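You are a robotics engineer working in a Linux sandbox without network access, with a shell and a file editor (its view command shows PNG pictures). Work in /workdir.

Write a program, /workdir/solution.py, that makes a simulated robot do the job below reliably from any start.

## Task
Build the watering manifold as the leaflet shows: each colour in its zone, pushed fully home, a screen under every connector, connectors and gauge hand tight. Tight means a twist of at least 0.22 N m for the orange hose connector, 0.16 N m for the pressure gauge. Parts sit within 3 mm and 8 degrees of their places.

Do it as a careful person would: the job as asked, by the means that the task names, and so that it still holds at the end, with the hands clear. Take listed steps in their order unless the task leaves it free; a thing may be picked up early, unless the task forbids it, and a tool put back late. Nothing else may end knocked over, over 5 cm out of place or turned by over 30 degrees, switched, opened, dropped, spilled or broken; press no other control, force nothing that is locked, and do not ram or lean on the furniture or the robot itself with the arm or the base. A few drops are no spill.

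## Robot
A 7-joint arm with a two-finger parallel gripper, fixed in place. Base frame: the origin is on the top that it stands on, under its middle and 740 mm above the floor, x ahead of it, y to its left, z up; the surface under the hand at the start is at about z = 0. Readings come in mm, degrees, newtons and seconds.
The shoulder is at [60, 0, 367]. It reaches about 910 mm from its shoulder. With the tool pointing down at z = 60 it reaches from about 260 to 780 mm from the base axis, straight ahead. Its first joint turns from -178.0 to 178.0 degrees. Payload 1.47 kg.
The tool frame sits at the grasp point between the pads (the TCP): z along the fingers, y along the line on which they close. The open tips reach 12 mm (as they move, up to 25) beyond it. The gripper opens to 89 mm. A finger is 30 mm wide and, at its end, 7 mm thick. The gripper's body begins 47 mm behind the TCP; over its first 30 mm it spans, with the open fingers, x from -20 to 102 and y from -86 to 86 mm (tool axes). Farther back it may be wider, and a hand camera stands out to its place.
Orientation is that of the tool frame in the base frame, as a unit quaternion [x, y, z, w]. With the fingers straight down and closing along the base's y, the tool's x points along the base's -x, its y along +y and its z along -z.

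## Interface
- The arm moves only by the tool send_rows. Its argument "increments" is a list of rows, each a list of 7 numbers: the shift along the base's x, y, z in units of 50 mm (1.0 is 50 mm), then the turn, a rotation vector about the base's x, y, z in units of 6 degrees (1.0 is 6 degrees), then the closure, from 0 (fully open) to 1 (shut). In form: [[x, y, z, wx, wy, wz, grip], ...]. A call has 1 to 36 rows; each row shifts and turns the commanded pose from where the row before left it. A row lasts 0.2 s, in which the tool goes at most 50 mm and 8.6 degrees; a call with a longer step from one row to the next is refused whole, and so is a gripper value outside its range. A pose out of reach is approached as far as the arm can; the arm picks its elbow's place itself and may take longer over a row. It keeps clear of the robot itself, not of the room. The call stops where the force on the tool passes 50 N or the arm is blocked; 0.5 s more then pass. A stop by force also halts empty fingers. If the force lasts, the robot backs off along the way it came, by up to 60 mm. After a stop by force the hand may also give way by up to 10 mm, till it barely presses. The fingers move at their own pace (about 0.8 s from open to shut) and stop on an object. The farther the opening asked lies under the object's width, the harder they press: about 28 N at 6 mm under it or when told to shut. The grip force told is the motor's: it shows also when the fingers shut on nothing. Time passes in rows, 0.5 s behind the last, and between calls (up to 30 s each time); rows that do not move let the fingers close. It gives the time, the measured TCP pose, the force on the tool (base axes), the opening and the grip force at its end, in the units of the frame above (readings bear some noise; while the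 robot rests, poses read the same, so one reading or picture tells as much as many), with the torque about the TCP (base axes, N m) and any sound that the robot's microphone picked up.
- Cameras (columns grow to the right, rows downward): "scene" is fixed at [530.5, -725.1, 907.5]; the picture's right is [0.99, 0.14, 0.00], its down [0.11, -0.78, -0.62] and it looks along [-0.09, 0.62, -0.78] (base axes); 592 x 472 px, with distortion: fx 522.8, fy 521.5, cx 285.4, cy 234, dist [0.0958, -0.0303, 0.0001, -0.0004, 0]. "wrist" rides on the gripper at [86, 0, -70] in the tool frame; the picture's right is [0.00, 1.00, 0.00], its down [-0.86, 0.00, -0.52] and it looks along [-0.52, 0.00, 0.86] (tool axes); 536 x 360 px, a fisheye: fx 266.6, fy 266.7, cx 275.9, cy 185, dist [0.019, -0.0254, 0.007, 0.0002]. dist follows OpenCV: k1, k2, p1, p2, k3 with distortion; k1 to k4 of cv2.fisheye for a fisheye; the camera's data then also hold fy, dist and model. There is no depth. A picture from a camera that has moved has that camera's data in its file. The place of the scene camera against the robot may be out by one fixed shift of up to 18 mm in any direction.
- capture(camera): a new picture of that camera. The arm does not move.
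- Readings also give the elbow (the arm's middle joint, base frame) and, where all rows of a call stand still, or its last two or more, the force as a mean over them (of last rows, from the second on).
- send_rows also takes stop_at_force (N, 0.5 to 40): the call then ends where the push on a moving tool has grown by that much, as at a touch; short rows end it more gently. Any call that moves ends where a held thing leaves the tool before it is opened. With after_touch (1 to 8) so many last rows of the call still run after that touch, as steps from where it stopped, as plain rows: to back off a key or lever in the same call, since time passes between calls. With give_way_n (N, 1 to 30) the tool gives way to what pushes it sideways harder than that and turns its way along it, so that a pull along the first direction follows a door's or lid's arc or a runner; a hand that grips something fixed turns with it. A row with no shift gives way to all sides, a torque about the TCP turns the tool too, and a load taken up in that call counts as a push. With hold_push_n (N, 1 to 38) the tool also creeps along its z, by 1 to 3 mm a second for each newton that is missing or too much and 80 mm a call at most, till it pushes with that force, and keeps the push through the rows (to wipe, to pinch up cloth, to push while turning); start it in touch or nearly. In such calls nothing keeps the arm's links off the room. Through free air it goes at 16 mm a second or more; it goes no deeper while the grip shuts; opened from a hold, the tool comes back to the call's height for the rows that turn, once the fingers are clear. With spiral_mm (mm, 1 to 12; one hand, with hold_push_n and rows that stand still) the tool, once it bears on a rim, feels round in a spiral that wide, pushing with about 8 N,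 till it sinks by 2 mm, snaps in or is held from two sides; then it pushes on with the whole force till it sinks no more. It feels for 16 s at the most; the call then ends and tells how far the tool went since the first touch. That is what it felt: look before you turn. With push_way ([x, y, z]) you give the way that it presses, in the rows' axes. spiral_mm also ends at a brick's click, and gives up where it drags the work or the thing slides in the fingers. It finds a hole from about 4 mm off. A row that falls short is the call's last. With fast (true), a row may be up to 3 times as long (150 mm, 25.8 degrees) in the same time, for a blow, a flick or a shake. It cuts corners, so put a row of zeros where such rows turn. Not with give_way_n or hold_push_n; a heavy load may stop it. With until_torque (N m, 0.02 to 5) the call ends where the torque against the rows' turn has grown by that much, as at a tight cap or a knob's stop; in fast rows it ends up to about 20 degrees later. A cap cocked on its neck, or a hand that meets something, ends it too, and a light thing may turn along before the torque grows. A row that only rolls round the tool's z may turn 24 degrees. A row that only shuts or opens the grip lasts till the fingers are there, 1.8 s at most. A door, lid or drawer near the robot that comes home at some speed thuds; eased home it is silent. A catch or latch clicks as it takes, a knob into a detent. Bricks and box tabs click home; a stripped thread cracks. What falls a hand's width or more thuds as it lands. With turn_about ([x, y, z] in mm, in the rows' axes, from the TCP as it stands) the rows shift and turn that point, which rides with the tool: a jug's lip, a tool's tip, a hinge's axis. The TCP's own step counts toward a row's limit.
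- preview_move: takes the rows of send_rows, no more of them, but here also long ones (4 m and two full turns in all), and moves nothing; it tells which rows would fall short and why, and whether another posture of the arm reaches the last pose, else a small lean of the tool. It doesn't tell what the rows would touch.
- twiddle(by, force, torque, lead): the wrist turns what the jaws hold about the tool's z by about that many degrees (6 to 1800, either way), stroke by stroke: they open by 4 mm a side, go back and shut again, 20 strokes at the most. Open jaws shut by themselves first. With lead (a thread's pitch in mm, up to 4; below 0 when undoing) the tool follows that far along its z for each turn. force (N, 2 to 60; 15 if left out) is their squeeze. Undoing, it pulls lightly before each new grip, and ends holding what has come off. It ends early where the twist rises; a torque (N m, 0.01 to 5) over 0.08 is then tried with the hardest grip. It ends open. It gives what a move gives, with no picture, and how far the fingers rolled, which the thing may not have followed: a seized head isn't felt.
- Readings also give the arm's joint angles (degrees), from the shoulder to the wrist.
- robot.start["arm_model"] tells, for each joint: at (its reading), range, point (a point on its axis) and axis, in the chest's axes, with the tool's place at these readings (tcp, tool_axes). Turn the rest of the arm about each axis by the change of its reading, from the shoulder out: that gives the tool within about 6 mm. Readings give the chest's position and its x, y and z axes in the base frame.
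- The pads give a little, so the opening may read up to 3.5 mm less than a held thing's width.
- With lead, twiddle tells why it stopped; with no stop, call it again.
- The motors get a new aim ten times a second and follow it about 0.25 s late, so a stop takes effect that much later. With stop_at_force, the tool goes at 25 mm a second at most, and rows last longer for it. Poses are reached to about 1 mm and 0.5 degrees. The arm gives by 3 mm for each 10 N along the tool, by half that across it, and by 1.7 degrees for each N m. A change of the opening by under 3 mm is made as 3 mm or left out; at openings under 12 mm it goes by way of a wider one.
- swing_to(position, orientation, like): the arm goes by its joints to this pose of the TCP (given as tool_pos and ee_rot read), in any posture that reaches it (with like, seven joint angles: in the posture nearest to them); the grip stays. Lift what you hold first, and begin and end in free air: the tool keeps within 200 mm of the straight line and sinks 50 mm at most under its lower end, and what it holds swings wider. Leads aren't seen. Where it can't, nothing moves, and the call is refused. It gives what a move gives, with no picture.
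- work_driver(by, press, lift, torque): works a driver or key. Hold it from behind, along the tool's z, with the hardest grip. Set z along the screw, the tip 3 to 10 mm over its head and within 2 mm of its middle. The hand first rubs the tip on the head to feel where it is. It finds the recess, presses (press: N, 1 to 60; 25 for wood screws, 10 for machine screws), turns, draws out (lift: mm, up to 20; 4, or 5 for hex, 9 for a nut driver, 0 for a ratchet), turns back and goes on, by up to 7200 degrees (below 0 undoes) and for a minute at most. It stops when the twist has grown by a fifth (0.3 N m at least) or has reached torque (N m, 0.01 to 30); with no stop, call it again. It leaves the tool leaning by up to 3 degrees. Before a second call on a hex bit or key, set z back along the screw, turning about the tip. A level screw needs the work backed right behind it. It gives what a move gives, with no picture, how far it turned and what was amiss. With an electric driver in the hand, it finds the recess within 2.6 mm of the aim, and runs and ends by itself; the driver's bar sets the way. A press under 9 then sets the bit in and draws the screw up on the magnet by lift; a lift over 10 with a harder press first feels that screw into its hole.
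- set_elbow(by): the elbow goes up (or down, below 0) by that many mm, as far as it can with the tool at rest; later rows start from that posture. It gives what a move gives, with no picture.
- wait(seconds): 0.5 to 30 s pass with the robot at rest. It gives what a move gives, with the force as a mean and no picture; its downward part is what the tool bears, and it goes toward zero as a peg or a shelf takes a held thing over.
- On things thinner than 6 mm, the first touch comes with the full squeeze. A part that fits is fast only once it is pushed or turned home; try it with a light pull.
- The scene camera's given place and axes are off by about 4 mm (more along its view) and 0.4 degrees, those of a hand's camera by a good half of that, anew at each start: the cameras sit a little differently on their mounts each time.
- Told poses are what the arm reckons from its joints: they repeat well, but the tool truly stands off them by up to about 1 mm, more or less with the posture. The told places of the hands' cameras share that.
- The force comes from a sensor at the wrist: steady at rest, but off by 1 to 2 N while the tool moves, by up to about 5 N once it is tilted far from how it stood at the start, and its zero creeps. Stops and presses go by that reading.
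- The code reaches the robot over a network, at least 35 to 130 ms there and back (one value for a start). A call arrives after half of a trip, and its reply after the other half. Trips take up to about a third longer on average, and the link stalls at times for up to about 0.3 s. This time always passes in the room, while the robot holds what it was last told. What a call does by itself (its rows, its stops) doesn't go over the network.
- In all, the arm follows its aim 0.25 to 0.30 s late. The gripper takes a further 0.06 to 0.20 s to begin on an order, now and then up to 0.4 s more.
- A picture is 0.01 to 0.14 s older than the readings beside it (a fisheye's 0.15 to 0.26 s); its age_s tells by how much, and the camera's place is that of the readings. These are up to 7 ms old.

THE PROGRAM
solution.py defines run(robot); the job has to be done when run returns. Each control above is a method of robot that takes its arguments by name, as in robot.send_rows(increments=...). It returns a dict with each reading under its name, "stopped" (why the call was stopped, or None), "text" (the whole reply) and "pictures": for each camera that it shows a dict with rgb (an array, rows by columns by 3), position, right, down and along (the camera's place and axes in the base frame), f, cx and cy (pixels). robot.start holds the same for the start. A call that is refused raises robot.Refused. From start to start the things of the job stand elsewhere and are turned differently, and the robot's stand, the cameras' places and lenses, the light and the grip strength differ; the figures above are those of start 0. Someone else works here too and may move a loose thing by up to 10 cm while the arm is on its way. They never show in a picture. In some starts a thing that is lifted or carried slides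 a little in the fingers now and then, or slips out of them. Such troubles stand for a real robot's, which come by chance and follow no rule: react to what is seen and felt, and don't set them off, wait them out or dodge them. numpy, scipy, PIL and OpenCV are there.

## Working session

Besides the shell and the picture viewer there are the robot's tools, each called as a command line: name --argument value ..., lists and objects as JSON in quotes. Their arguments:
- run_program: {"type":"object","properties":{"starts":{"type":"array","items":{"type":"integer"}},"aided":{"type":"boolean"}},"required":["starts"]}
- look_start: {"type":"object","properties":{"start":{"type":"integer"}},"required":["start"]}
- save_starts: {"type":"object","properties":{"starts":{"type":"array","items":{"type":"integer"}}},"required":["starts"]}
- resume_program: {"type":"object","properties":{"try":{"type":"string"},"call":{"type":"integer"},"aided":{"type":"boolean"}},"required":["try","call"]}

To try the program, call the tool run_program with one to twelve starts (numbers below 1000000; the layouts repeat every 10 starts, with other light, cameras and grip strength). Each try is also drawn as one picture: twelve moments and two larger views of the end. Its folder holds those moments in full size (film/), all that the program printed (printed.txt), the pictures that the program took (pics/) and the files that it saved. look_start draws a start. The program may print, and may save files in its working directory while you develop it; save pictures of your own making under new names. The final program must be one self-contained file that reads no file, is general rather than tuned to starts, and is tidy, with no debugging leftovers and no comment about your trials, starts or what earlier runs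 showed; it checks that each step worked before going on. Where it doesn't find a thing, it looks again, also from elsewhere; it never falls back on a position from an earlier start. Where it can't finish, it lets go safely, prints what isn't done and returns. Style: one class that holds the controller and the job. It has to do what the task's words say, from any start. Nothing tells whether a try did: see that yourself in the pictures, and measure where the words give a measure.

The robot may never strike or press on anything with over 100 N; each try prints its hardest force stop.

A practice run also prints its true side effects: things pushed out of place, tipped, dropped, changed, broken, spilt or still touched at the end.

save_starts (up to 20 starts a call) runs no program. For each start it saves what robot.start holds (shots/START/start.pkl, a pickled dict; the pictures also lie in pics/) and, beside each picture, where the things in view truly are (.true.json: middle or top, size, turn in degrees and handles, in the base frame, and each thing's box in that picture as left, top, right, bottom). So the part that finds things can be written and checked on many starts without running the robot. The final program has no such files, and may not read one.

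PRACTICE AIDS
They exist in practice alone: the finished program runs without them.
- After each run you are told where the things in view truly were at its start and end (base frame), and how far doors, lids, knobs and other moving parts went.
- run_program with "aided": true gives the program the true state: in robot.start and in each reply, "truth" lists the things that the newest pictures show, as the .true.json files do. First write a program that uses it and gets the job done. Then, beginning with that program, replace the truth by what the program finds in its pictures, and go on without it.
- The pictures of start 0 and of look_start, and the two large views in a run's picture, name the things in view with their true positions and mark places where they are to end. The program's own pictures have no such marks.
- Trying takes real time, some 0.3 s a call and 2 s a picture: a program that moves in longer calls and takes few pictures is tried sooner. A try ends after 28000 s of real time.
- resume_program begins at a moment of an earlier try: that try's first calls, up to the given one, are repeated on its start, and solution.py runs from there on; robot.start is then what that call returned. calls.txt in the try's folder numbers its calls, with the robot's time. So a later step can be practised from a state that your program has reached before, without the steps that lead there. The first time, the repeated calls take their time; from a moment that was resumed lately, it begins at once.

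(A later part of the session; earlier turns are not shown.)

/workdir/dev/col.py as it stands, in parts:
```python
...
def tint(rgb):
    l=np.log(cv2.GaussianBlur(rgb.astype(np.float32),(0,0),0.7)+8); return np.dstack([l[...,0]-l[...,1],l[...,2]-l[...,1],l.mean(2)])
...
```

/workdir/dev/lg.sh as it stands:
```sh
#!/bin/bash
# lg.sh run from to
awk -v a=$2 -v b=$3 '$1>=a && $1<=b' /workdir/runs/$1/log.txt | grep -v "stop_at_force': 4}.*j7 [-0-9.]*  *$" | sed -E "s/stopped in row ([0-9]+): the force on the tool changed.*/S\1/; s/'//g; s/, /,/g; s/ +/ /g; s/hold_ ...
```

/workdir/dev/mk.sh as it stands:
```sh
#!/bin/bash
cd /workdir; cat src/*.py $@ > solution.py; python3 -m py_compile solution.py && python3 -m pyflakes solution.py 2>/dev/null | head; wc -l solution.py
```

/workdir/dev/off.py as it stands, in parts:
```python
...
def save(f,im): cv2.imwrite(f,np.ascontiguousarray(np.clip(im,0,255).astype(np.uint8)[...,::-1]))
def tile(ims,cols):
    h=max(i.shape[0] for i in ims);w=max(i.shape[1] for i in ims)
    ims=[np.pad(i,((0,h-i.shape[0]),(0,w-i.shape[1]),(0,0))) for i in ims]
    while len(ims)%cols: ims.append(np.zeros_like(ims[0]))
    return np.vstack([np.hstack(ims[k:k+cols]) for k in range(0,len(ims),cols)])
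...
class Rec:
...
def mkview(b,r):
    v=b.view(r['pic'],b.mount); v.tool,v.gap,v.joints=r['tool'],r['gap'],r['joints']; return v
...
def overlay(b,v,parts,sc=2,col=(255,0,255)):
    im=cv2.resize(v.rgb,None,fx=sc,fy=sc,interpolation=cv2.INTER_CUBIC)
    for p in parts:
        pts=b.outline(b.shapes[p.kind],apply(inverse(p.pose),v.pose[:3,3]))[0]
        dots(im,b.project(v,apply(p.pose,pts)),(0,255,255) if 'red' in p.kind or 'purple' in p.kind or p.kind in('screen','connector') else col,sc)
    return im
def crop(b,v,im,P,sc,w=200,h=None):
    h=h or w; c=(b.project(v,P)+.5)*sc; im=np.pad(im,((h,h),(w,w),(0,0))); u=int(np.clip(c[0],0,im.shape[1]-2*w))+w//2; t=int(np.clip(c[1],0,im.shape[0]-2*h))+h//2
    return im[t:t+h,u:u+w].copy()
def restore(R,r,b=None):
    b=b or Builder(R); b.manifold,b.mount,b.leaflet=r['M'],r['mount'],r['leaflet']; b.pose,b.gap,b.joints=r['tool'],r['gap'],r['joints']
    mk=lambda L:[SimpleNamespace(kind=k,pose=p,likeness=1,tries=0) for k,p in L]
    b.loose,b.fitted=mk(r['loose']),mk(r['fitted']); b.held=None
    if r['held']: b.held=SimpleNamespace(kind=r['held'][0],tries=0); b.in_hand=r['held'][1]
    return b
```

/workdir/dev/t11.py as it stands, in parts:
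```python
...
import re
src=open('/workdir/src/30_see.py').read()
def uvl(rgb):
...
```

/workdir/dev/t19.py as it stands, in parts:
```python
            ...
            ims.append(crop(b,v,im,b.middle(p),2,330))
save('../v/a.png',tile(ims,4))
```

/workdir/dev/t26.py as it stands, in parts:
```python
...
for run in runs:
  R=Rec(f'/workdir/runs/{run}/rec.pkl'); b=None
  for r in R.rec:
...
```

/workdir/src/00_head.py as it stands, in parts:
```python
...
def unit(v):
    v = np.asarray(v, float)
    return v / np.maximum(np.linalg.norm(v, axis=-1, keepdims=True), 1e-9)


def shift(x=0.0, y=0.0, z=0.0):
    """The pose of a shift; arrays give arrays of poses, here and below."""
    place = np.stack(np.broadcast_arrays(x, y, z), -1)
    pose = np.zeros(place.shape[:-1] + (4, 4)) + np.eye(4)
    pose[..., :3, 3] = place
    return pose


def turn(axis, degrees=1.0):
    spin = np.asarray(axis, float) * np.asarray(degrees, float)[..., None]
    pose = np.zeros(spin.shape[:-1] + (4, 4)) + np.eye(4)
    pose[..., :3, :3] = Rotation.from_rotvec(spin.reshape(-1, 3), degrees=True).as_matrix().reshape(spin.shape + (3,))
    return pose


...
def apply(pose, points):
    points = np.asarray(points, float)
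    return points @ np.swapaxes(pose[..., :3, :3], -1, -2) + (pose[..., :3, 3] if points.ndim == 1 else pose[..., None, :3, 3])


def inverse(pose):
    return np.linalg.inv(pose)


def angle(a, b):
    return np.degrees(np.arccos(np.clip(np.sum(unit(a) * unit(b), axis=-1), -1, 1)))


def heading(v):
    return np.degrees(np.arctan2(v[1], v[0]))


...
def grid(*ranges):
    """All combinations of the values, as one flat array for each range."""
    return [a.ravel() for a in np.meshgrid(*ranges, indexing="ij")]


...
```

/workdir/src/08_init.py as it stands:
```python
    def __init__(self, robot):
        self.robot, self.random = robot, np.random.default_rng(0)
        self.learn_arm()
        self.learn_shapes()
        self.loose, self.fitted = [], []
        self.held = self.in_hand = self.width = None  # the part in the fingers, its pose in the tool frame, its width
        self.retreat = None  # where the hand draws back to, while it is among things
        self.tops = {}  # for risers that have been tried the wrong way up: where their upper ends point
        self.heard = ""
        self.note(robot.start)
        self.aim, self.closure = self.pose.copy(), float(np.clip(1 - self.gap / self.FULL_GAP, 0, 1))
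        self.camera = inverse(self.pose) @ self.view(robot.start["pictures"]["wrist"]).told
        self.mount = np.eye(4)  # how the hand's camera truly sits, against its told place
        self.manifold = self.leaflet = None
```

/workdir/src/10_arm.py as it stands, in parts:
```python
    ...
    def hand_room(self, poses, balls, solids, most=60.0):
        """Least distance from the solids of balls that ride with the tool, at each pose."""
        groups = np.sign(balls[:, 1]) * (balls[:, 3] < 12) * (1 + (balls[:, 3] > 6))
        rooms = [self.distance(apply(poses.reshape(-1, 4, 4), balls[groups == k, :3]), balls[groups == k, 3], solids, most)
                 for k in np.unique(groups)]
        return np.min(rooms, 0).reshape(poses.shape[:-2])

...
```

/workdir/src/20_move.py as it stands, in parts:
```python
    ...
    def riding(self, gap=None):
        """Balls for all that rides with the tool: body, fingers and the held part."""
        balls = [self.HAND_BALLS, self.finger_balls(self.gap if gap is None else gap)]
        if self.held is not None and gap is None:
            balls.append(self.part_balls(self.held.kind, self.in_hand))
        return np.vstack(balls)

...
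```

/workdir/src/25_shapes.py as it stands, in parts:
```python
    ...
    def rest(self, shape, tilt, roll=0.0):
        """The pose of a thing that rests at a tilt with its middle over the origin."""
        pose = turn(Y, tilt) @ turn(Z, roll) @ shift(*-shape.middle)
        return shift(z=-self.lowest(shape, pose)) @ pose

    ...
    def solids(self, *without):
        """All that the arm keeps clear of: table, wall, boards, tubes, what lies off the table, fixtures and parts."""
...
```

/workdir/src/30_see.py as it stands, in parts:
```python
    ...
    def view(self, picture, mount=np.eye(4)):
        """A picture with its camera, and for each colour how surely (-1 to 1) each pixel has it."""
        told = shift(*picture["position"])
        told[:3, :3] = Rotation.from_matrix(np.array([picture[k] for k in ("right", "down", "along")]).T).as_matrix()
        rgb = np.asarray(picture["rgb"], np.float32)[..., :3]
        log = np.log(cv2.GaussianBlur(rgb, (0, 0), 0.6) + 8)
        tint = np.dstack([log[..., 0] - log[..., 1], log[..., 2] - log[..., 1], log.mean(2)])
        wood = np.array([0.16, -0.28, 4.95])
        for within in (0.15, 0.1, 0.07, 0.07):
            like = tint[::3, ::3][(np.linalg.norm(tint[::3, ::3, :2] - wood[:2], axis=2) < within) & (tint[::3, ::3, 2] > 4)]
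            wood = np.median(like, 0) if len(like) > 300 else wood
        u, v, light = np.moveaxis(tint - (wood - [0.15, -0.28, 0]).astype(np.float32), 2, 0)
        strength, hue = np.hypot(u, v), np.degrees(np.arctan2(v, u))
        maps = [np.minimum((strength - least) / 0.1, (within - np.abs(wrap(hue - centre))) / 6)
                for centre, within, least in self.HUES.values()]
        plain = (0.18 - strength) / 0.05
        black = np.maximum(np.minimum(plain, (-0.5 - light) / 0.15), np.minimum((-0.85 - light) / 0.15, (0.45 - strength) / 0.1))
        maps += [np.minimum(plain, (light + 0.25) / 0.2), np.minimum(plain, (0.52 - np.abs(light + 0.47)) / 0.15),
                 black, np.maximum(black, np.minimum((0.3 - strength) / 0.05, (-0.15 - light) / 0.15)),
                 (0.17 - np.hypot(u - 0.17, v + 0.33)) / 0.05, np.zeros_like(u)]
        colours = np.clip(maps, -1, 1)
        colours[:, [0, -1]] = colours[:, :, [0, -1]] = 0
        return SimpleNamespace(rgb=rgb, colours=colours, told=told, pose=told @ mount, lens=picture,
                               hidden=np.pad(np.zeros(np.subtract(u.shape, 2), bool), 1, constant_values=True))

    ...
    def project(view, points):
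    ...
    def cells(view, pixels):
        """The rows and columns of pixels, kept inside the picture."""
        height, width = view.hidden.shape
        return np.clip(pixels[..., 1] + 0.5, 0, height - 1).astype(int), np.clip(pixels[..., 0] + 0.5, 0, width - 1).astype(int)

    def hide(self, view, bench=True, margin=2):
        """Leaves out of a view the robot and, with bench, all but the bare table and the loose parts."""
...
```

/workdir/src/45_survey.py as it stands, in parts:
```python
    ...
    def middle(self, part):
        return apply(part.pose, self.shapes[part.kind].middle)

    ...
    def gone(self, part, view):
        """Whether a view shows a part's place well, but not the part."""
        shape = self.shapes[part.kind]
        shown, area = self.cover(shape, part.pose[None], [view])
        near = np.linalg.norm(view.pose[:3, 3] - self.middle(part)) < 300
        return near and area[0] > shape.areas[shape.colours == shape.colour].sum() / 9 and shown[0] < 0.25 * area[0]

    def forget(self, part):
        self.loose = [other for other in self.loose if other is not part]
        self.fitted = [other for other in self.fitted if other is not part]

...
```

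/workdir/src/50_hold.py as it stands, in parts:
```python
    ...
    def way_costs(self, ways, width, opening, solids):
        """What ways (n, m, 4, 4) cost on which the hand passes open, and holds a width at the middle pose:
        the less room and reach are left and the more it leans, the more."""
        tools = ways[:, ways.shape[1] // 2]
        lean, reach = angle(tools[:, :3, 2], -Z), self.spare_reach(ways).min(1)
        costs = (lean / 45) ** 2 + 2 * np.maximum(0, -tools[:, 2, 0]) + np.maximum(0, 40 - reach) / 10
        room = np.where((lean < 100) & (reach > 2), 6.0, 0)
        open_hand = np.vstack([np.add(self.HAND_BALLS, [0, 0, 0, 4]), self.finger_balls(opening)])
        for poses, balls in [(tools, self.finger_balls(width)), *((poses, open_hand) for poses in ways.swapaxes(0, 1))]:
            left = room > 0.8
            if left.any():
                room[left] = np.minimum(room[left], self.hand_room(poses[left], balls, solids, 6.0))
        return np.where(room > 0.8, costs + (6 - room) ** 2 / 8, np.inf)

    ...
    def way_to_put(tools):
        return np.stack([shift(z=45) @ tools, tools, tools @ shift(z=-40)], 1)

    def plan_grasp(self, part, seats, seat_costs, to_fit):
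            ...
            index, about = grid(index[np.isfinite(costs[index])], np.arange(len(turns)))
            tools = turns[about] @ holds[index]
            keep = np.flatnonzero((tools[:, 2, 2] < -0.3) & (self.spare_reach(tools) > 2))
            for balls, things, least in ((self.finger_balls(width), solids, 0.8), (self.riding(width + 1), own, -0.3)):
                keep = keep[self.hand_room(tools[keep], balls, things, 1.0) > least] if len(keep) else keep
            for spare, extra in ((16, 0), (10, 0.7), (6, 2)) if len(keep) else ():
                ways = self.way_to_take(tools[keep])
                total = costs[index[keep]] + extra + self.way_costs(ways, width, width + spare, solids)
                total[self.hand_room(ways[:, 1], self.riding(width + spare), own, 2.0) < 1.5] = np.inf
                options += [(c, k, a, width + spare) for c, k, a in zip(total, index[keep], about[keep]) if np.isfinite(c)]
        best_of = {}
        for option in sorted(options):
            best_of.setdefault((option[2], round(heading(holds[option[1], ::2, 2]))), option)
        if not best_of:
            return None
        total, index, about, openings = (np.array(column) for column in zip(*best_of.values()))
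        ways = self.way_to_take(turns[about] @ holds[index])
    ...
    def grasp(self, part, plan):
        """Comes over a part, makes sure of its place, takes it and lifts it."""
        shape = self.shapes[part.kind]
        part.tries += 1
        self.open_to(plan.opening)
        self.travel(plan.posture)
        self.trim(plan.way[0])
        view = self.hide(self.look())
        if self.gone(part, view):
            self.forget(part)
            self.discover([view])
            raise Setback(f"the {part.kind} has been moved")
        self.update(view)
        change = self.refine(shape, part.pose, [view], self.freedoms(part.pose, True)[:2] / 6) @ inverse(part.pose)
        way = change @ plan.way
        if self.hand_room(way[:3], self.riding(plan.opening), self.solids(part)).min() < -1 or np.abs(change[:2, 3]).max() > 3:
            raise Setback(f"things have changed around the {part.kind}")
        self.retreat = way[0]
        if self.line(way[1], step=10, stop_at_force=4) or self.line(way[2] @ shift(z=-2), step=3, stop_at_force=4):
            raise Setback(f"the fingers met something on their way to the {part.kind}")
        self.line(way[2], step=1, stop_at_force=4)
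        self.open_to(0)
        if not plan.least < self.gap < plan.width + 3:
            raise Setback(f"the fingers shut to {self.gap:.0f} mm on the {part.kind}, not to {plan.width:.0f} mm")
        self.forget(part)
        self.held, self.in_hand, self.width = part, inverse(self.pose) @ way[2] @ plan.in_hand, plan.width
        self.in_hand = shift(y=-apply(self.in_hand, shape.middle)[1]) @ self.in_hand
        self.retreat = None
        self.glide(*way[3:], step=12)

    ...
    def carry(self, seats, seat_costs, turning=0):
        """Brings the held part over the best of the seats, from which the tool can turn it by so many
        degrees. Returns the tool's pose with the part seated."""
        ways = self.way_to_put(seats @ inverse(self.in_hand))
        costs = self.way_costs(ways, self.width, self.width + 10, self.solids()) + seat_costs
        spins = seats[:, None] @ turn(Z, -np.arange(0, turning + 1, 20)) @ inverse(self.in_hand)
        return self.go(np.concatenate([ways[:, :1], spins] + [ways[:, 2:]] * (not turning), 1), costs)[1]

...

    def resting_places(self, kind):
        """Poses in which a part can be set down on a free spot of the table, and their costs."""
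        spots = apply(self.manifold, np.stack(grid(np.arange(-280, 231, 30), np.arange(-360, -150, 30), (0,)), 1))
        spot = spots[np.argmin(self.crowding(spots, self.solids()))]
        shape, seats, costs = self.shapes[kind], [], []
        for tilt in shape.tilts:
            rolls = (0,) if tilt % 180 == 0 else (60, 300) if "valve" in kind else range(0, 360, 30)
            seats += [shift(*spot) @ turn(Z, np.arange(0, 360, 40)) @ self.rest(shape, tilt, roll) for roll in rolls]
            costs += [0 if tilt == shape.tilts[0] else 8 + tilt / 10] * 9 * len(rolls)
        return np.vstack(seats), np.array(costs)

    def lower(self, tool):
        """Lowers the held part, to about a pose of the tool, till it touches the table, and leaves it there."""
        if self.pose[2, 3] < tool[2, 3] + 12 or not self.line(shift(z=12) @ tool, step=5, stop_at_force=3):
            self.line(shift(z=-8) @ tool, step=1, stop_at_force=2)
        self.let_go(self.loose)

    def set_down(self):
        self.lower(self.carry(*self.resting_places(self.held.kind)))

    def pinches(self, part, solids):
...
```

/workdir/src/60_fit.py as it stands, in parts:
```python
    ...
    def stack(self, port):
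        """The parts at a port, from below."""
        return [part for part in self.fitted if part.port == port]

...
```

```bash
cd /workdir; dev/lg.sh 037_start8 45 62 190; echo; dev/lg.sh 037_start8 205 312 190 | head -70
```

```text
 46 65.7 -> gauge M[-151.6 -79.5 21.2] tilt 0 err [-0. 0.2 -0.9] truetilt 0 yaw 53.0
 46 65.7 plan_grasp gauge 
 46 65.7 -> lean 0 b0 s18 w49+16 room 8.5 q [ 5. 8. 1. 155. -1. 18. 39.]
 46 65.7 grasp gauge 
 57 81.7 {} [403.0,38.0,84.8] F [-0.3,0.1,0.0] T [0.0,-0.04,0.0] gap 34.7 j7 40.4 stopped in row 5: the held thing left the tool; the commanded pose is 
 57 83.3 !! Setback: the gauge slipped out of the fingers
 58 85.2 fit gauge 3
 58 85.2 bring gauge 3
 58 85.2 examine gauge
 58 85.2 hunt gauge 

 215 366.2 -> gap 26.5
 215 366.2 carry 0
 222 376.1 has_slid
 224 377.2 -> True grey riser M[-40.4 -0. 138.2] tilt 0 err [0.3 0.4 1.1] truetilt 7 yaw 89.0
 224 377.2 !! Setback: the grey riser has slid in the fingers
 224 377.2 set_down
 224 377.2 carry 
 232 385.7 {sf: 3} [390.3,215.1,45.4] F [0.1,0.5,0.0] T [-0.06,0.01,0.04] gap 26.9 j7 77.3 
 233 387.8 {sf: 2} [391.2,215.8,38.1] F [0.0,0.3,0.6] T [0.06,0.01,0.02] gap 26.9 j7 76.6 S10
 233 390.5 let_go 
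 235 393.3 fit grey riser 1
 235 393.3 bring grey riser 1
 235 393.3 examine grey riser
 242 401.9 -> grey riser M[-276.3 -243.3 13.2] tilt 90 err [-0.5 0.2 0.1] truetilt 90 yaw 11.0
 242 401.9 plan_grasp grey riser 
 242 401.9 -> lean 15 b74 s52 w26+16 room 6.7 q [ 44. 22. 2. 131. -22. 37. -36.]
 242 401.9 grasp grey riser 
 253 416.7 {} [371.4,261.8,79.1] F [-0.2,0.3,0.0] T [-0.05,-0.02,0.03] gap 0.0 j7 -35.5 stopped in row 5: the held thing left the tool; the commanded pose is 
 253 418.5 !! Setback: the grey riser slipped out of the fingers
 253 418.5 fit grey riser 1
 253 418.5 bring grey riser 1
 253 418.5 examine grey riser
 253 418.5 hunt grey riser 
 262 427.9 -> grey riser M[-277.6 -257.1 13.2] tilt 90 err [ 0.7 -0.1 0.1] truetilt 90 yaw -171.0
 262 427.9 plan_grasp grey riser 
 262 427.9 -> lean 15 b74 s52 w26+16 room 6.8 q [ 53. 23. -5. 131. -16. 37. -37.]
 262 427.9 grasp grey riser 
 273 444.4 -> gap 26.9
 273 444.4 carry 0
 276 451.6 has_slid
 278 452.8 -> False grey riser M[-40.2 0. 138.2] tilt 0 err [0.2 0.2 0.1] truetilt 180 yaw -125.0
 282 456.9 {sf: 3} [373.1,-116.2,111.6] F [0.1,-0.1,0.7] T [-0.02,0.04,0.02] gap 26.9 j7 -149.5 S26
 282 462.8 let_go 
 284 465.8 press grey riser 38 True
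 288 472.4 feel 
 290 474.4 {sf: 3} [381.3,-97.0,153.3] F [0.4,0.0,0.3] T [0.01,0.08,0.02] gap 0.0 j7 -122.6 S12
 290 477.5 -> 0.05
 291 477.5 {hp: 38,give_way_n: 1} [380.4,-97.2,153.0] F [-1.7,0.1,39.9] T [-0.04,0.08,0.04] gap 0.0 j7 -123.8 
 296 486.4 feel 
 298 487.7 {sf: 3} [378.2,-96.1,153.6] F [0.1,0.3,0.5] T [-0.02,0.02,0.01] gap 0.0 j7 -122.1 S8
 298 489.9 -> 0.35
 299 491.0 -> 0.35
 299 491.0 plan_grasp grey riser 
 299 491.0 -> lean 59 b120 s24 w26+16 room 21.2 q [-108. 33. 49. 137. 29. 60. -144.]
 299 491.0 grasp grey riser 
 311 511.4 -> gap 26.5
 311 511.4 !! Setback: the grey riser has not gone home
 311 511.4 set_down
 311 511.4 carry 
 311 511.4 !! Setback: the arm cannot get there
 311 511.4 set_down
 311 511.4 carry 
 311 511.4 !! Setback: the arm cannot get there
 311 511.4 set_down
 311 511.4 carry 
 311 511.4 !! Setback: the arm cannot get there
 311 511.4 set_down
 311 511.4 carry 
 311 511.4 !! Setback: the arm cannot get there
 311 511.4 set_down
 311 511.4 carry 
 311 511.4 !! Setback: the arm cannot get there
 311 511.4 !! Giving up: it has gone wrong too often
 311 511.4 set_down
 311 511.4 carry 
 311 511.4 !! Setback: the arm cannot get there
 311 511.4 set_down
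 311 511.4 carry 
 311 511.4 !! Setback: the arm cannot get there
 311 511.4 set_down
```

```bash
cd /workdir; python3 - <<'E'
s=open('src/50_hold.py').read()
a=s.index('    def resting_places'); b=s.index('    def lower')
s=s[:a]+'''    def resting_places(self, kind):
        """Poses in which a part can be set down on free spots of the table, with its y level, and their costs."""
        spots = apply(self.manifold, np.stack(grid(np.arange(-280, 231, 30), np.arange(-360, -150, 30), (0,)), 1))
        shape, crowding, seats, costs = self.shapes[kind], self.crowding(spots, self.solids()), [], []
        for _ in range(3):
            spot, cost = spots[np.argmin(crowding)], crowding.min()
            crowding[np.linalg.norm(spots - spot, axis=1) < 80] = np.inf
            for tilt in shape.tilts:
                seats.append(shift(*spot) @ turn(Z, np.arange(0, 360, 36)) @ self.rest(shape, tilt, 90) @ turn(Z, -90))
                costs += [cost if tilt == shape.tilts[0] else cost + 8 + tilt / 10] * 10
        return np.vstack(seats), np.array(costs)

'''+s[b:]
s=s.replace('''        self.lower(self.carry(*self.resting_places(self.held.kind)))
''','''        seats, costs = self.resting_places(self.held.kind)
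        seats, drops = seats @ turn(Z, 90 - heading(self.in_hand[1])), np.array([0, 3, 15])
        self.lower(self.carry(np.vstack(shift(z=drops[:, None]) @ seats), (costs + 2 * drops[:, None]).ravel()))
''')
open('src/50_hold.py','w').write(s)
E
dev/mk.sh dev/x_log.py
```

```text
1590 solution.py
```

run_program --starts '[8,5]' --aided true

```text
start 8: the program ran to its end; ended at 745 s after 550 calls; force stops 0; side effects: none; picture: runs/038_start8/film.png
truly, at the start (base frame, mm): filter screen middle [347.0, -229.0, 9.0], turned -79.0 degrees; filter screen middle [119.0, -170.0, 9.0], turned 38.0 degrees; filter screen middle [431.0, 146.0, 9.0], turned 177.0 degrees; white riser middle [545.0, 34.0, 13.0], turned 171.0 degrees; red shut-off valve middle [195.0, -302.0, 16.0], turned -149.0 degrees; orange hose connector middle [361.0, 142.0, 20.0], turned 144.0 degrees; grey riser middle [437.0, -143.0, 13.0], turned 113.0 degrees; blue shut-off valve middle [214.0, 12.0, 16.0], turned -39.0 degrees; orange hose connector middle [691.0, -65.0, 20.0], turned 76.0 degrees; purple riser middle [491.0, 106.0, 13.0], turned -69.0 degrees; green shut-off valve middle [252.0, -405.0, 16.0], turned -135.0 degrees; orange hose connector middle [278.0, 60.0, 20.0], turned 160.0 degrees; pressure gauge middle [403.0, 38.0, 22.0], turned 53.0 degrees; yellow stem plug middle [495.0, 219.0, 7.0], turned 45.0 degrees; plywood screen holder middle [267.0, -40.0, 13.0], turned -135.0 degrees; yellow tube middle [571.0, 143.0, 5.0]
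truly, at the end (base frame, mm): filter screen middle [347.0, -229.0, 9.0], turned -79.0 degrees; filter screen middle [119.0, -170.0, 9.0], turned 38.0 degrees; filter screen middle [431.0, 146.0, 9.0], turned 177.0 degrees; white riser middle [436.0, -40.0, 84.0], turned 42.0 degrees; red shut-off valve middle [195.0, -302.0, 16.0], turned -149.0 degrees; orange hose connector middle [361.0, 142.0, 20.0], turned 144.0 degrees; grey riser middle [382.0, 242.0, 38.0], turned -46.0 degrees; blue shut-off valve middle [214.0, 12.0, 16.0], turned -39.0 degrees; orange hose connector middle [691.0, -65.0, 20.0], turned 76.0 degrees; purple riser middle [491.0, 106.0, 13.0], turned -69.0 degrees; green shut-off valve middle [252.0, -405.0, 16.0], turned -135.0 degrees; orange hose connector middle [278.0, 60.0, 20.0], turned 160.0 degrees; pressure gauge middle [267.0, -210.0, 83.0], turned 158.0 degrees; plywood screen holder middle [267.0, -40.0, 13.0], turned -135.0 degrees; manifold leaflet middle [513.0, -287.0, 133.0], turned -135.0 degrees
188 Setback: the grey riser has slid in the fingers
243 Setback: the grey riser cannot be made out
296 Setback: the grey riser cannot be made out
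344 Setback: the grey riser cannot be made out
395 Setback: the grey riser cannot be made out
448 Setback: the grey riser cannot be made out
499 Setback: the grey riser cannot be made out
547 Setback: the grey riser cannot be made out
547 Giving up: it has gone wrong too often
550 Not done: grey riser at port 2, purple riser at port 3, red valve at port 1, blue valve at port 2, green valve at port 3, screen at port 1, screen at port 2, screen at port 3, connector at port 1, connector at port 2, connector at port 3
calls 550 clock 744.9 cpu 51

start 5: the program ran to its end; ended at 1093 s after 671 calls; force stops 0; side effects: none; picture: runs/038_start5/film.png
truly, at the start (base frame, mm): filter screen middle [420.0, 328.0, 7.0], turned 71.0 degrees; filter screen middle [794.0, -49.0, 7.0], turned 132.0 degrees; filter screen middle [785.0, 204.0, 7.0], turned 14.0 degrees; white riser middle [755.0, 52.0, 11.0], turned -154.0 degrees; red shut-off valve middle [506.0, -10.0, 17.0], turned 115.0 degrees; orange hose connector middle [718.0, 164.0, 18.0], turned -27.0 degrees; grey riser middle [644.0, 361.0, 11.0], turned 28.0 degrees; blue shut-off valve middle [413.0, -24.0, 14.0], turned 168.0 degrees; orange hose connector middle [687.0, 277.0, 18.0], turned 130.0 degrees; purple riser middle [523.0, 284.0, 11.0], turned -124.0 degrees; green shut-off valve middle [251.0, -21.0, 14.0], turned -60.0 degrees; orange hose connector middle [336.0, 139.0, 18.0], turned -102.0 degrees; pressure gauge middle [339.0, 332.0, 20.0], turned 106.0 degrees; plywood screen holder middle [510.0, 183.0, 11.0], turned 180.0 degrees
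truly, at the end (base frame, mm): filter screen middle [420.0, 328.0, 7.0], turned 71.0 degrees; filter screen middle [794.0, -49.0, 7.0], turned 132.0 degrees; filter screen middle [785.0, 204.0, 7.0], turned 14.0 degrees; white riser middle [630.0, 63.0, 82.0], turned 109.0 degrees; red shut-off valve middle [637.0, 63.0, 127.0], turned 92.0 degrees; orange hose connector middle [718.0, 164.0, 18.0], turned -27.0 degrees; grey riser middle [550.0, 63.0, 89.0], turned 83.0 degrees; blue shut-off valve middle [557.0, 62.0, 141.0], turned 77.0 degrees; orange hose connector middle [687.0, 277.0, 18.0], turned 130.0 degrees; purple riser middle [470.0, 63.0, 96.0], turned 106.0 degrees; green shut-off valve middle [247.0, -8.0, 14.0], turned -59.0 degrees; orange hose connector middle [336.0, 139.0, 18.0], turned -102.0 degrees; pressure gauge middle [390.0, 63.0, 81.0], turned 179.0 degrees; plywood screen holder middle [510.0, 183.0, 11.0], turned 180.0 degrees; manifold leaflet middle [528.0, -171.0, 131.0], turned 180.0 degrees
192 Setback: the white riser has not gone home
343 Setback: the purple riser has not gone home
409 Setback: the red valve has been moved
541 Setback: the fingers met something on their way to the green valve
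558 Setback: the fingers met something on their way to the green valve
575 Setback: the fingers met something on their way to the green valve
593 Setback: the fingers met something on their way to the green valve
610 Setback: the fingers met something on their way to the green valve
628 Setback: the fingers met something on their way to the green valve
647 Setback: the fingers met something on their way to the green valve
666 Setback: the fingers met something on their way to the green valve
666 Giving up: it has gone wrong too often
671 Not done: green valve at port 3, screen at port 1, screen at port 2, screen at port 3, connector at port 1, connector at port 2, connector at port 3
calls 671 clock 1092.5 cpu 64
```

```bash
cd /workdir; dev/lg.sh 038_start8 184 245 190 | head -40; echo;  dev/lg.sh 038_start5 190 235 190; echo; dev/lg.sh 038_start5 520 580 190
```

```text
 186 332.7 has_slid
 188 333.8 -> True grey riser M[-40.1 -0.3 138.1] tilt 0 err [0.9 2.4 0.9] truetilt 2 yaw -124.0
 188 333.8 !! Setback: the grey riser has slid in the fingers
 188 333.8 set_down
 188 333.8 carry 
 191 338.0 {sf: 3} [396.5,230.8,78.4] F [0.1,0.2,0.1] T [0.0,-0.02,0.03] gap 26.5 j7 -139.7 
 192 340.1 {sf: 2} [396.7,231.1,68.5] F [0.1,0.1,0.6] T [0.01,0.01,0.03] gap 26.5 j7 -140.0 S13
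 192 343.4 let_go 
 194 346.4 fit grey riser 1
 194 346.4 bring grey riser 1
 194 346.4 examine grey riser
 209 364.6 hunt grey riser 
 219 375.1 hunt grey riser 
 243 402.0 !! Setback: the grey riser cannot be made out
 243 402.0 fit grey riser 1
 243 402.0 bring grey riser 1
 243 402.0 examine grey riser
 243 402.0 hunt grey riser 

 192 350.9 -> gap 26.4
 192 350.9 !! Setback: the white riser has not gone home
 192 350.9 set_down
 192 350.9 carry 
 195 355.3 {sf: 3} [330.3,378.2,41.6] F [-0.4,0.0,0.1] T [0.02,-0.1,0.02] gap 26.4 j7 15.2 
 196 357.4 {sf: 2} [330.2,377.7,28.9] F [-0.4,0.0,0.5] T [0.01,-0.07,0.01] gap 26.4 j7 15.1 S15
 196 361.0 let_go 
 198 363.8 fit white riser 0
 198 363.8 bring white riser 0
 198 363.8 examine white riser
 205 372.4 -> white riser M[ 201.5 -300.7 13.2] tilt 90 err [-0.6 0. 0.5] truetilt 90 yaw 126.0
 205 372.4 plan_grasp white riser 
 205 372.4 -> lean 10 b89 s46 w26+16 room 5.7 q [ 58. 22. 3. 132. -20. 31. -138.]
 205 372.4 grasp white riser 
 216 390.0 -> gap 26.4
 216 390.0 carry 0
 219 398.4 has_slid
 221 399.4 -> False white riser M[-120.1 -0.2 130.8] tilt 0 err [-0.8 0.6 0.1] truetilt 0 yaw 112.0
 225 403.0 {sf: 3} [624.8,83.2,114.0] F [-0.6,0.0,0.1] T [0.0,-0.02,0.01] gap 26.4 j7 141.6 S10
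 226 405.6 {hp: 9,spiral_mm: 4} [623.8,83.6,98.1] F [-0.3,0.2,0.8] T [-0.02,-0.03,-0.01] gap 26.4 j7 141.6 stopped in row 3: it sank and bears again,or is held from two sides; 
 226 408.8 let_go 
 228 411.4 press white riser 38 True
 232 417.9 feel 
 234 419.9 {sf: 3} [630.4,63.2,138.6] F [-0.4,0.2,0.9] T [-0.02,-0.04,-0.01] gap 0.0 j7 125.2 S9
 234 422.2 -> 0.91
 235 422.2 {hp: 38,give_way_n: 1} [630.0,63.7,137.2] F [-0.4,0.3,37.1] T [-0.04,-0.02,-0.01] gap 0.0 j7 125.8 snap 

 521 863.1 feel 
 523 864.3 {sf: 3} [547.8,64.0,198.9] F [-1.1,-0.3,1.0] T [0.01,-0.14,0.0] gap 0.0 j7 -22.9 S4
 523 865.7 -> 0.4
 524 866.7 -> 0.4
 524 866.7 fit green valve 2
 524 866.7 bring green valve 2
 524 866.7 examine green valve
 532 876.6 -> green valve M[258.9 85.3 15.9] tilt 90 err [ 0.2 -1. 0.2] truetilt 90 yaw -60.0
 532 876.6 plan_grasp green valve 
 532 876.6 -> lean 20 b89 s6 w33+16 room 2.1 q [-12. 1. -2. 165. 28. 31. 109.]
 532 876.6 grasp green valve 
 541 888.0 {sf: 4} [274.1,-9.8,38.0] F [-0.6,0.0,0.3] T [-0.01,-0.11,-0.04] gap 50.0 j7 95.1 S8
 541 890.3 !! Setback: the fingers met something on their way to the green valve
 542 891.9 fit green valve 2
 542 891.9 bring green valve 2
 542 891.9 examine green valve
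 550 902.8 -> green valve M[259.5 83.2 15.9] tilt 90 err [0.6 0. 0.2] truetilt 90 yaw -60.0
 550 902.8 plan_grasp green valve 
 550 902.8 -> lean 20 b89 s6 w33+16 room 2.1 q [ -5. 1. -9. 165. 29. 31. 109.]
 550 902.8 grasp green valve 
 558 915.6 {sf: 4} [274.3,-6.9,37.0] F [-0.5,-0.2,1.5] T [-0.01,-0.14,-0.03] gap 50.0 j7 93.9 S8
 558 918.1 !! Setback: the fingers met something on their way to the green valve
 559 919.5 fit green valve 2
 559 919.5 bring green valve 2
 559 919.5 examine green valve
 567 930.3 -> green valve M[259.6 81.4 15.9] tilt 90 err [ 0.5 -0.2 0.2] truetilt 90 yaw -60.0
 567 930.3 plan_grasp green valve 
 567 930.3 -> lean 20 b89 s6 w33+16 room 2.0 q [-21. 1. 8. 165. 28. 31. 110.]
 567 930.3 grasp green valve 
 575 942.3 {sf: 4} [274.4,-5.4,37.4] F [-0.6,0.1,0.6] T [-0.04,-0.12,-0.03] gap 50.0 j7 100.6 S8
 575 944.7 !! Setback: the fingers met something on their way to the green valve
 576 946.2 fit green valve 2
 576 946.2 bring green valve 2
 576 946.2 examine green valve
```

```bash
cd /workdir/dev; cat > t28.py <<'E'
from off import *
ims=[]
for spec in sys.argv[2:]:
    run,kind,lo,hi=spec.split(':'); R=Rec(f'/workdir/runs/{run}/rec.pkl'); b=None; last=None
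    for i,r in enumerate(R.rec):
        if int(lo)<=r['call']<=int(hi):
            b=restore(R,r,b); v=mkview(b,r)
            nxt=[SimpleNamespace(kind=k,pose=p) for k,p in R.rec[min(i+1,len(R.rec)-1)]['loose'] if kind in k]
            P=[p for p in b.fitted+b.loose if kind in p.kind] 
            if P: P=[min(P,key=lambda p:np.linalg.norm(b.middle(p)-v.pose[:3,3]))]
            last=P or last
            print(r['call'],[(t['centre'],t['yaw'],t['tilt']) for t in r['truth'] or [] if kind.split()[0] in t['name'] and kind.split()[-1] in t['name']], P and b.gone(P[0],b.hide(mkview(b,r))))
            im=overlay(b,v,P,2); im=crop(b,v,im,b.middle(last[0]),2,int(sys.argv[1])); cv2.putText(im,str(r['call']),(3,14),0,.5,(255,255,0),1); ims.append(im)
save('../v/a.png',tile(ims,min(len(ims),1500//int(sys.argv[1]))))
E
export OMP_NUM_THREADS=1 OPENBLAS_NUM_THREADS=1; python3 t28.py 360 038_start8:grey\ riser:194:212 038_start5:green\ valve:526:540
```

```text
198 [([382.0, 242.0, 38.0], -46.0, 0)] False
202 [([382.0, 242.0, 38.0], -46.0, 0)] True
205 [([382.0, 242.0, 38.0], -46.0, 0)] False
209 [([382.0, 242.0, 38.0], -46.0, 0)] True
212 [([382.0, 242.0, 38.0], -46.0, 0)] []
528 [([251.0, -21.0, 14.0], -60.0, 90)] False
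532 [([251.0, -21.0, 14.0], -60.0, 90)] False
539 [([251.0, -21.0, 14.0], -60.0, 90)] False
```

View /workdir/v/a.png

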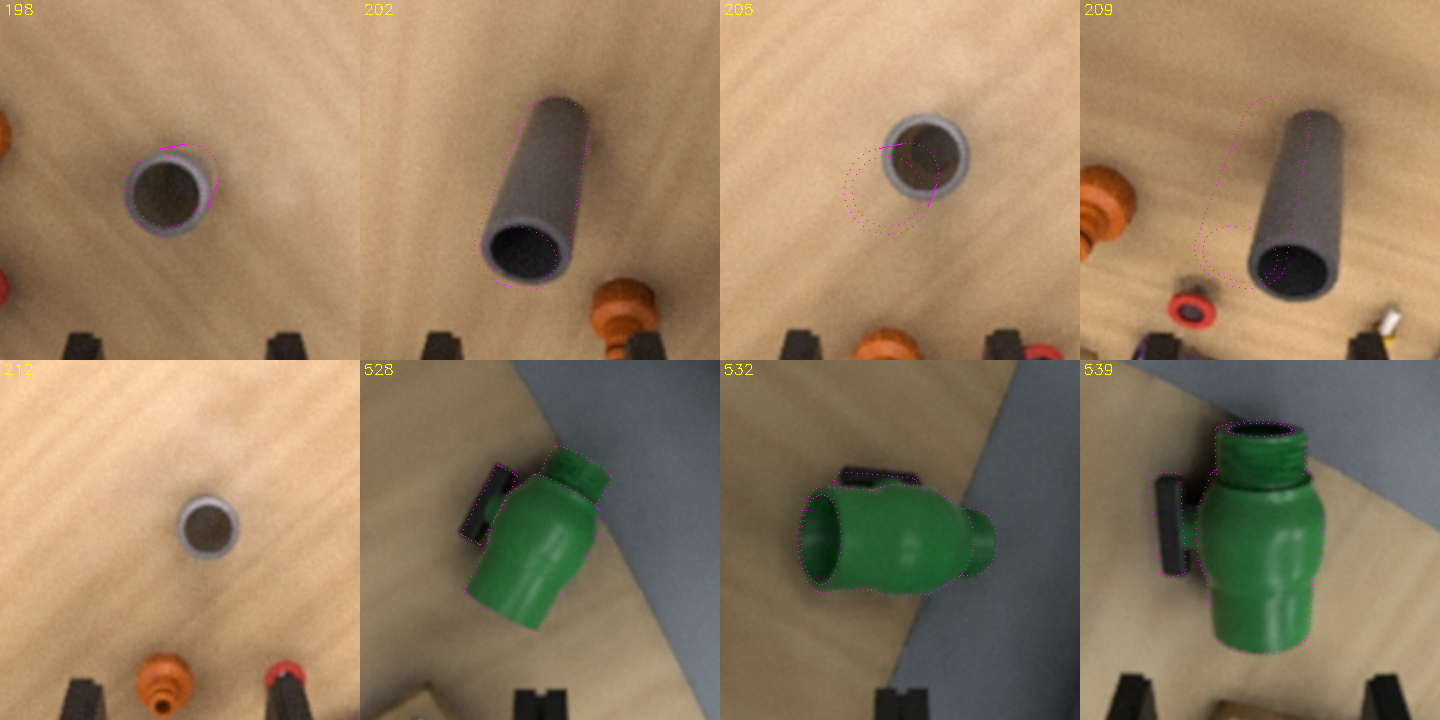

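```bash
cd /workdir/dev; cat > t29.py <<'E'
from off import *
R=Rec('/workdir/runs/038_start8/rec.pkl')
r=[r for r in R.rec if r['call']==188][0]; b=restore(R,r); b.width=26.6
seats,costs=b.resting_places('grey riser'); seats=seats@turn(Z,90-heading(b.in_hand[1]))
ways=b.way_to_put(seats@inverse(b.in_hand)); c=b.way_costs(ways,b.width,b.width+10,b.solids())
print(costs[::10]); print(c.reshape(-1,10)); print(angle(ways[::10,1,:3,2],-Z))
for call in (202,209,212):
    r=[r for r in R.rec if r['call']==call][0]; b=restore(R,r,b); v=mkview(b,r)
    sh=b.shapes['grey riser']; pose=shift(382,242,0); P=apply(pose,sh.points); vis=((v.pose[:3,3]-P)*sh.normals).sum(1)>20
    rgb=v.rgb[b.cells(v,b.project(v,P[vis&(sh.colours==6)]))]; log=np.log(rgb+8)
    W=np.log(v.rgb[b.cells(v,b.project(v,np.array([[382+50,242,0.],[382-50,242,0],[382,292,0]])))]+8).mean(0)
    t=np.c_[log[:,0]-log[:,1]-(W[0]-W[1])+.15,log[:,2]-log[:,1]-(W[2]-W[1])-.28,log.mean(1)-W.mean()]
    print(np.percentile(t,(10,50,90),0).T)
E
python3 t29.py
```

```text
[0.36 8.36 0.48 8.48 1.22 9.22]
[[ inf  inf  inf  inf  inf  inf  inf  inf  inf  inf]
 [ inf  inf  inf 2.79 2.79  inf 2.79  inf 2.79 2.79]
 [ inf  inf  inf  inf  inf  inf  inf  inf  inf  inf]
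 [3.11  inf  inf 3.26 2.79 2.79  inf 2.79 2.79 2.79]
 [ inf  inf  inf  inf  inf  inf  inf  inf  inf  inf]
 [2.79 5.07 3.46 2.79 2.79  inf  inf 2.79  inf 2.79]]
[165.16  75.16 165.16  75.16 165.16  75.16]
[[ 0.03  0.09  0.15]
 [-0.25 -0.14 -0.05]
 [-0.75 -0.58 -0.35]]
[[ 0.02  0.08  0.14]
 [-0.21 -0.11 -0.03]
 [-0.65 -0.5  -0.31]]
[[ 0.02  0.04  0.08]
 [-0.11 -0.07 -0.06]
 [-0.4  -0.28 -0.05]]
```

```bash
cd /workdir/dev; cat > t30.py <<'E'
from off import *
def tints(v):
    log=np.log(cv2.GaussianBlur(v.rgb,(0,0),.6)+8); tint=np.dstack([log[...,0]-log[...,1],log[...,2]-log[...,1],log.mean(2)])
    wood=np.array([0.16,-0.28,4.95])
    for within in (0.15,0.1,0.07,0.07):
        like=tint[::3,::3][(np.linalg.norm(tint[::3,::3,:2]-wood[:2],axis=2)<within)&(tint[::3,::3,2]>4)]
        wood=np.median(like,0) if len(like)>300 else wood
    return tint-(wood-[.15,-.28,0])
for run in ('038_start8','038_start5','033_start2'):
  R=Rec(f'/workdir/runs/{run}/rec.pkl'); b=None
  for kind in ('white riser','grey riser'):
    out=[];wd=[]
    for r in R.rec:
        P=[p for k,p in r['fitted'] if k==kind]
        if not P or len(r['fitted'])>4: continue
        b=restore(R,r,b); v=b.hide(mkview(b,r),bench=False); sh=b.shapes[kind]; pts=apply(P[0],sh.points); n=sh.normals@P[0][:3,:3].T
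        keep=((unit(v.pose[:3,3]-pts)*n).sum(1)>.4)&(sh.points[:,2]>25)&(np.abs(sh.normals[:,2])<.1)
        c=b.cells(v,b.project(v,pts[keep])); ok=~v.hidden[c]
        t=tints(v)
        if ok.sum()>20: out.append(np.median(t[c][ok],0))
        v=b.hide(v); wd.append(t[~v.hidden][::97])
    if out: print(run,kind,len(out),np.percentile(out,(10,50,90),0).T.ravel())
    if wd and kind=='white riser':
        wd=np.vstack(wd)
        for cen,rad in (((0,0),.18),((.03,-.04),.17),((.04,-.06),.16),((.05,-.07),.16)): print('   ',cen,rad,'%.3f'%(np.hypot(wd[:,0]-cen[0],wd[:,1]-cen[1])<rad).mean(),end='')
        print()
E
python3 t30.py
```

```text
038_start8 white riser 27 [ 0.06  0.06  0.07 -0.08 -0.07 -0.05 -0.12 -0.02  0.12]
    (0, 0) 0.18 0.051    (0.03, -0.04) 0.17 0.057    (0.04, -0.06) 0.16 0.060    (0.05, -0.07) 0.16 0.070
038_start5 white riser 8 [ 0.04  0.05  0.05 -0.06 -0.05 -0.04 -0.4   0.11  0.15]
    (0, 0) 0.18 0.108    (0.03, -0.04) 0.17 0.114    (0.04, -0.06) 0.16 0.116    (0.05, -0.07) 0.16 0.117
038_start5 grey riser 10 [ 0.02  0.02  0.06 -0.09 -0.03 -0.01 -0.77 -0.56 -0.46]
033_start2 white riser 5 [ 0.05  0.07  0.08 -0.11 -0.09 -0.06 -0.84 -0.15  0.03]
    (0, 0) 0.18 0.099    (0.03, -0.04) 0.17 0.103    (0.04, -0.06) 0.16 0.106    (0.05, -0.07) 0.16 0.108
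033_start2 grey riser 2 [ 0.04  0.05  0.06 -0.1  -0.08 -0.06 -0.87 -0.79 -0.71]
```

```bash
cd /workdir; cat > dev/ed.py <<'E'
def sub(f,a,b):
    f='/workdir/src/'+f if '/' not in f else f
    s=open(f).read(); assert s.count(a)==1,(f,a,s.count(a)); open(f,'w').write(s.replace(a,b))
def swap(f,start,end,new):
    f='/workdir/src/'+f
    s=open(f).read(); a=s.index(start); b=s.index(end,a) if end else len(s); open(f,'w').write(s[:a]+new+s[b:])
E
cd dev; python3 - <<'E'
from ed import *
sub('30_see.py',"plain = (0.18 - strength) / 0.05","plain = np.maximum(0.18 - strength, 0.16 - np.hypot(u - 0.04, v + 0.06)) / 0.05  # the table tints what stands on it")
sub('50_hold.py','''            for tilt in shape.tilts:
                seats.append(shift(*spot) @ turn(Z, np.arange(0, 360, 36)) @ self.rest(shape, tilt, 90) @ turn(Z, -90))
''','''            for tilt, roll in zip(*grid(shape.tilts, (-90, 90))):
                seats.append(shift(*spot) @ turn(Z, np.arange(0, 360, 36) + roll / 10) @ self.rest(shape, tilt, 90) @ turn(Z, roll))
''')
sub('50_hold.py',"total[self.hand_room(ways[:, 1], self.riding(width + spare), own, 2.0) < 1.5] = np.inf","total[self.hand_room(ways[:, 1:3], self.riding(width + spare), own, 2.0).min(1) < 1.5] = np.inf")
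sub('50_hold.py','''        room = np.where((lean < 100) & (reach > 2), 6.0, 0)
''','''        for miss in self.misses:
            apart = np.linalg.norm(tools[:, :3, 3] - miss[:3, 3], axis=1) / 30 + angle(tools[:, :3, 2], miss[:3, 2]) / 60
            costs += 10 * np.maximum(0, np.abs(tools[:, :3, 1] @ miss[:3, 1]) ** 4 - apart)
        room = np.where((lean < 100) & (reach > 2), 6.0, 0)
''')
sub('50_hold.py',"the less room and reach are left and the more it leans, the more.","the less room and reach are left, the more it leans and the more it is like a grasp that failed, the more.")
sub('50_hold.py','''        self.retreat = way[0]
''','''        self.retreat = way[0]
        self.misses.append(way[2])
''')
sub('50_hold.py','''        self.forget(part)
        self.held, self.in_hand, self.width =''','''        self.misses.pop()
        self.forget(part)
        self.held, self.in_hand, self.width =''')
sub('08_init.py','''        self.heard = ""
''','''        self.misses = []  # poses of the tool at which a grasp failed
        self.heard = ""
''')
E
cd ..; dev/mk.sh dev/x_log.py
```

```text
1596 solution.py
```

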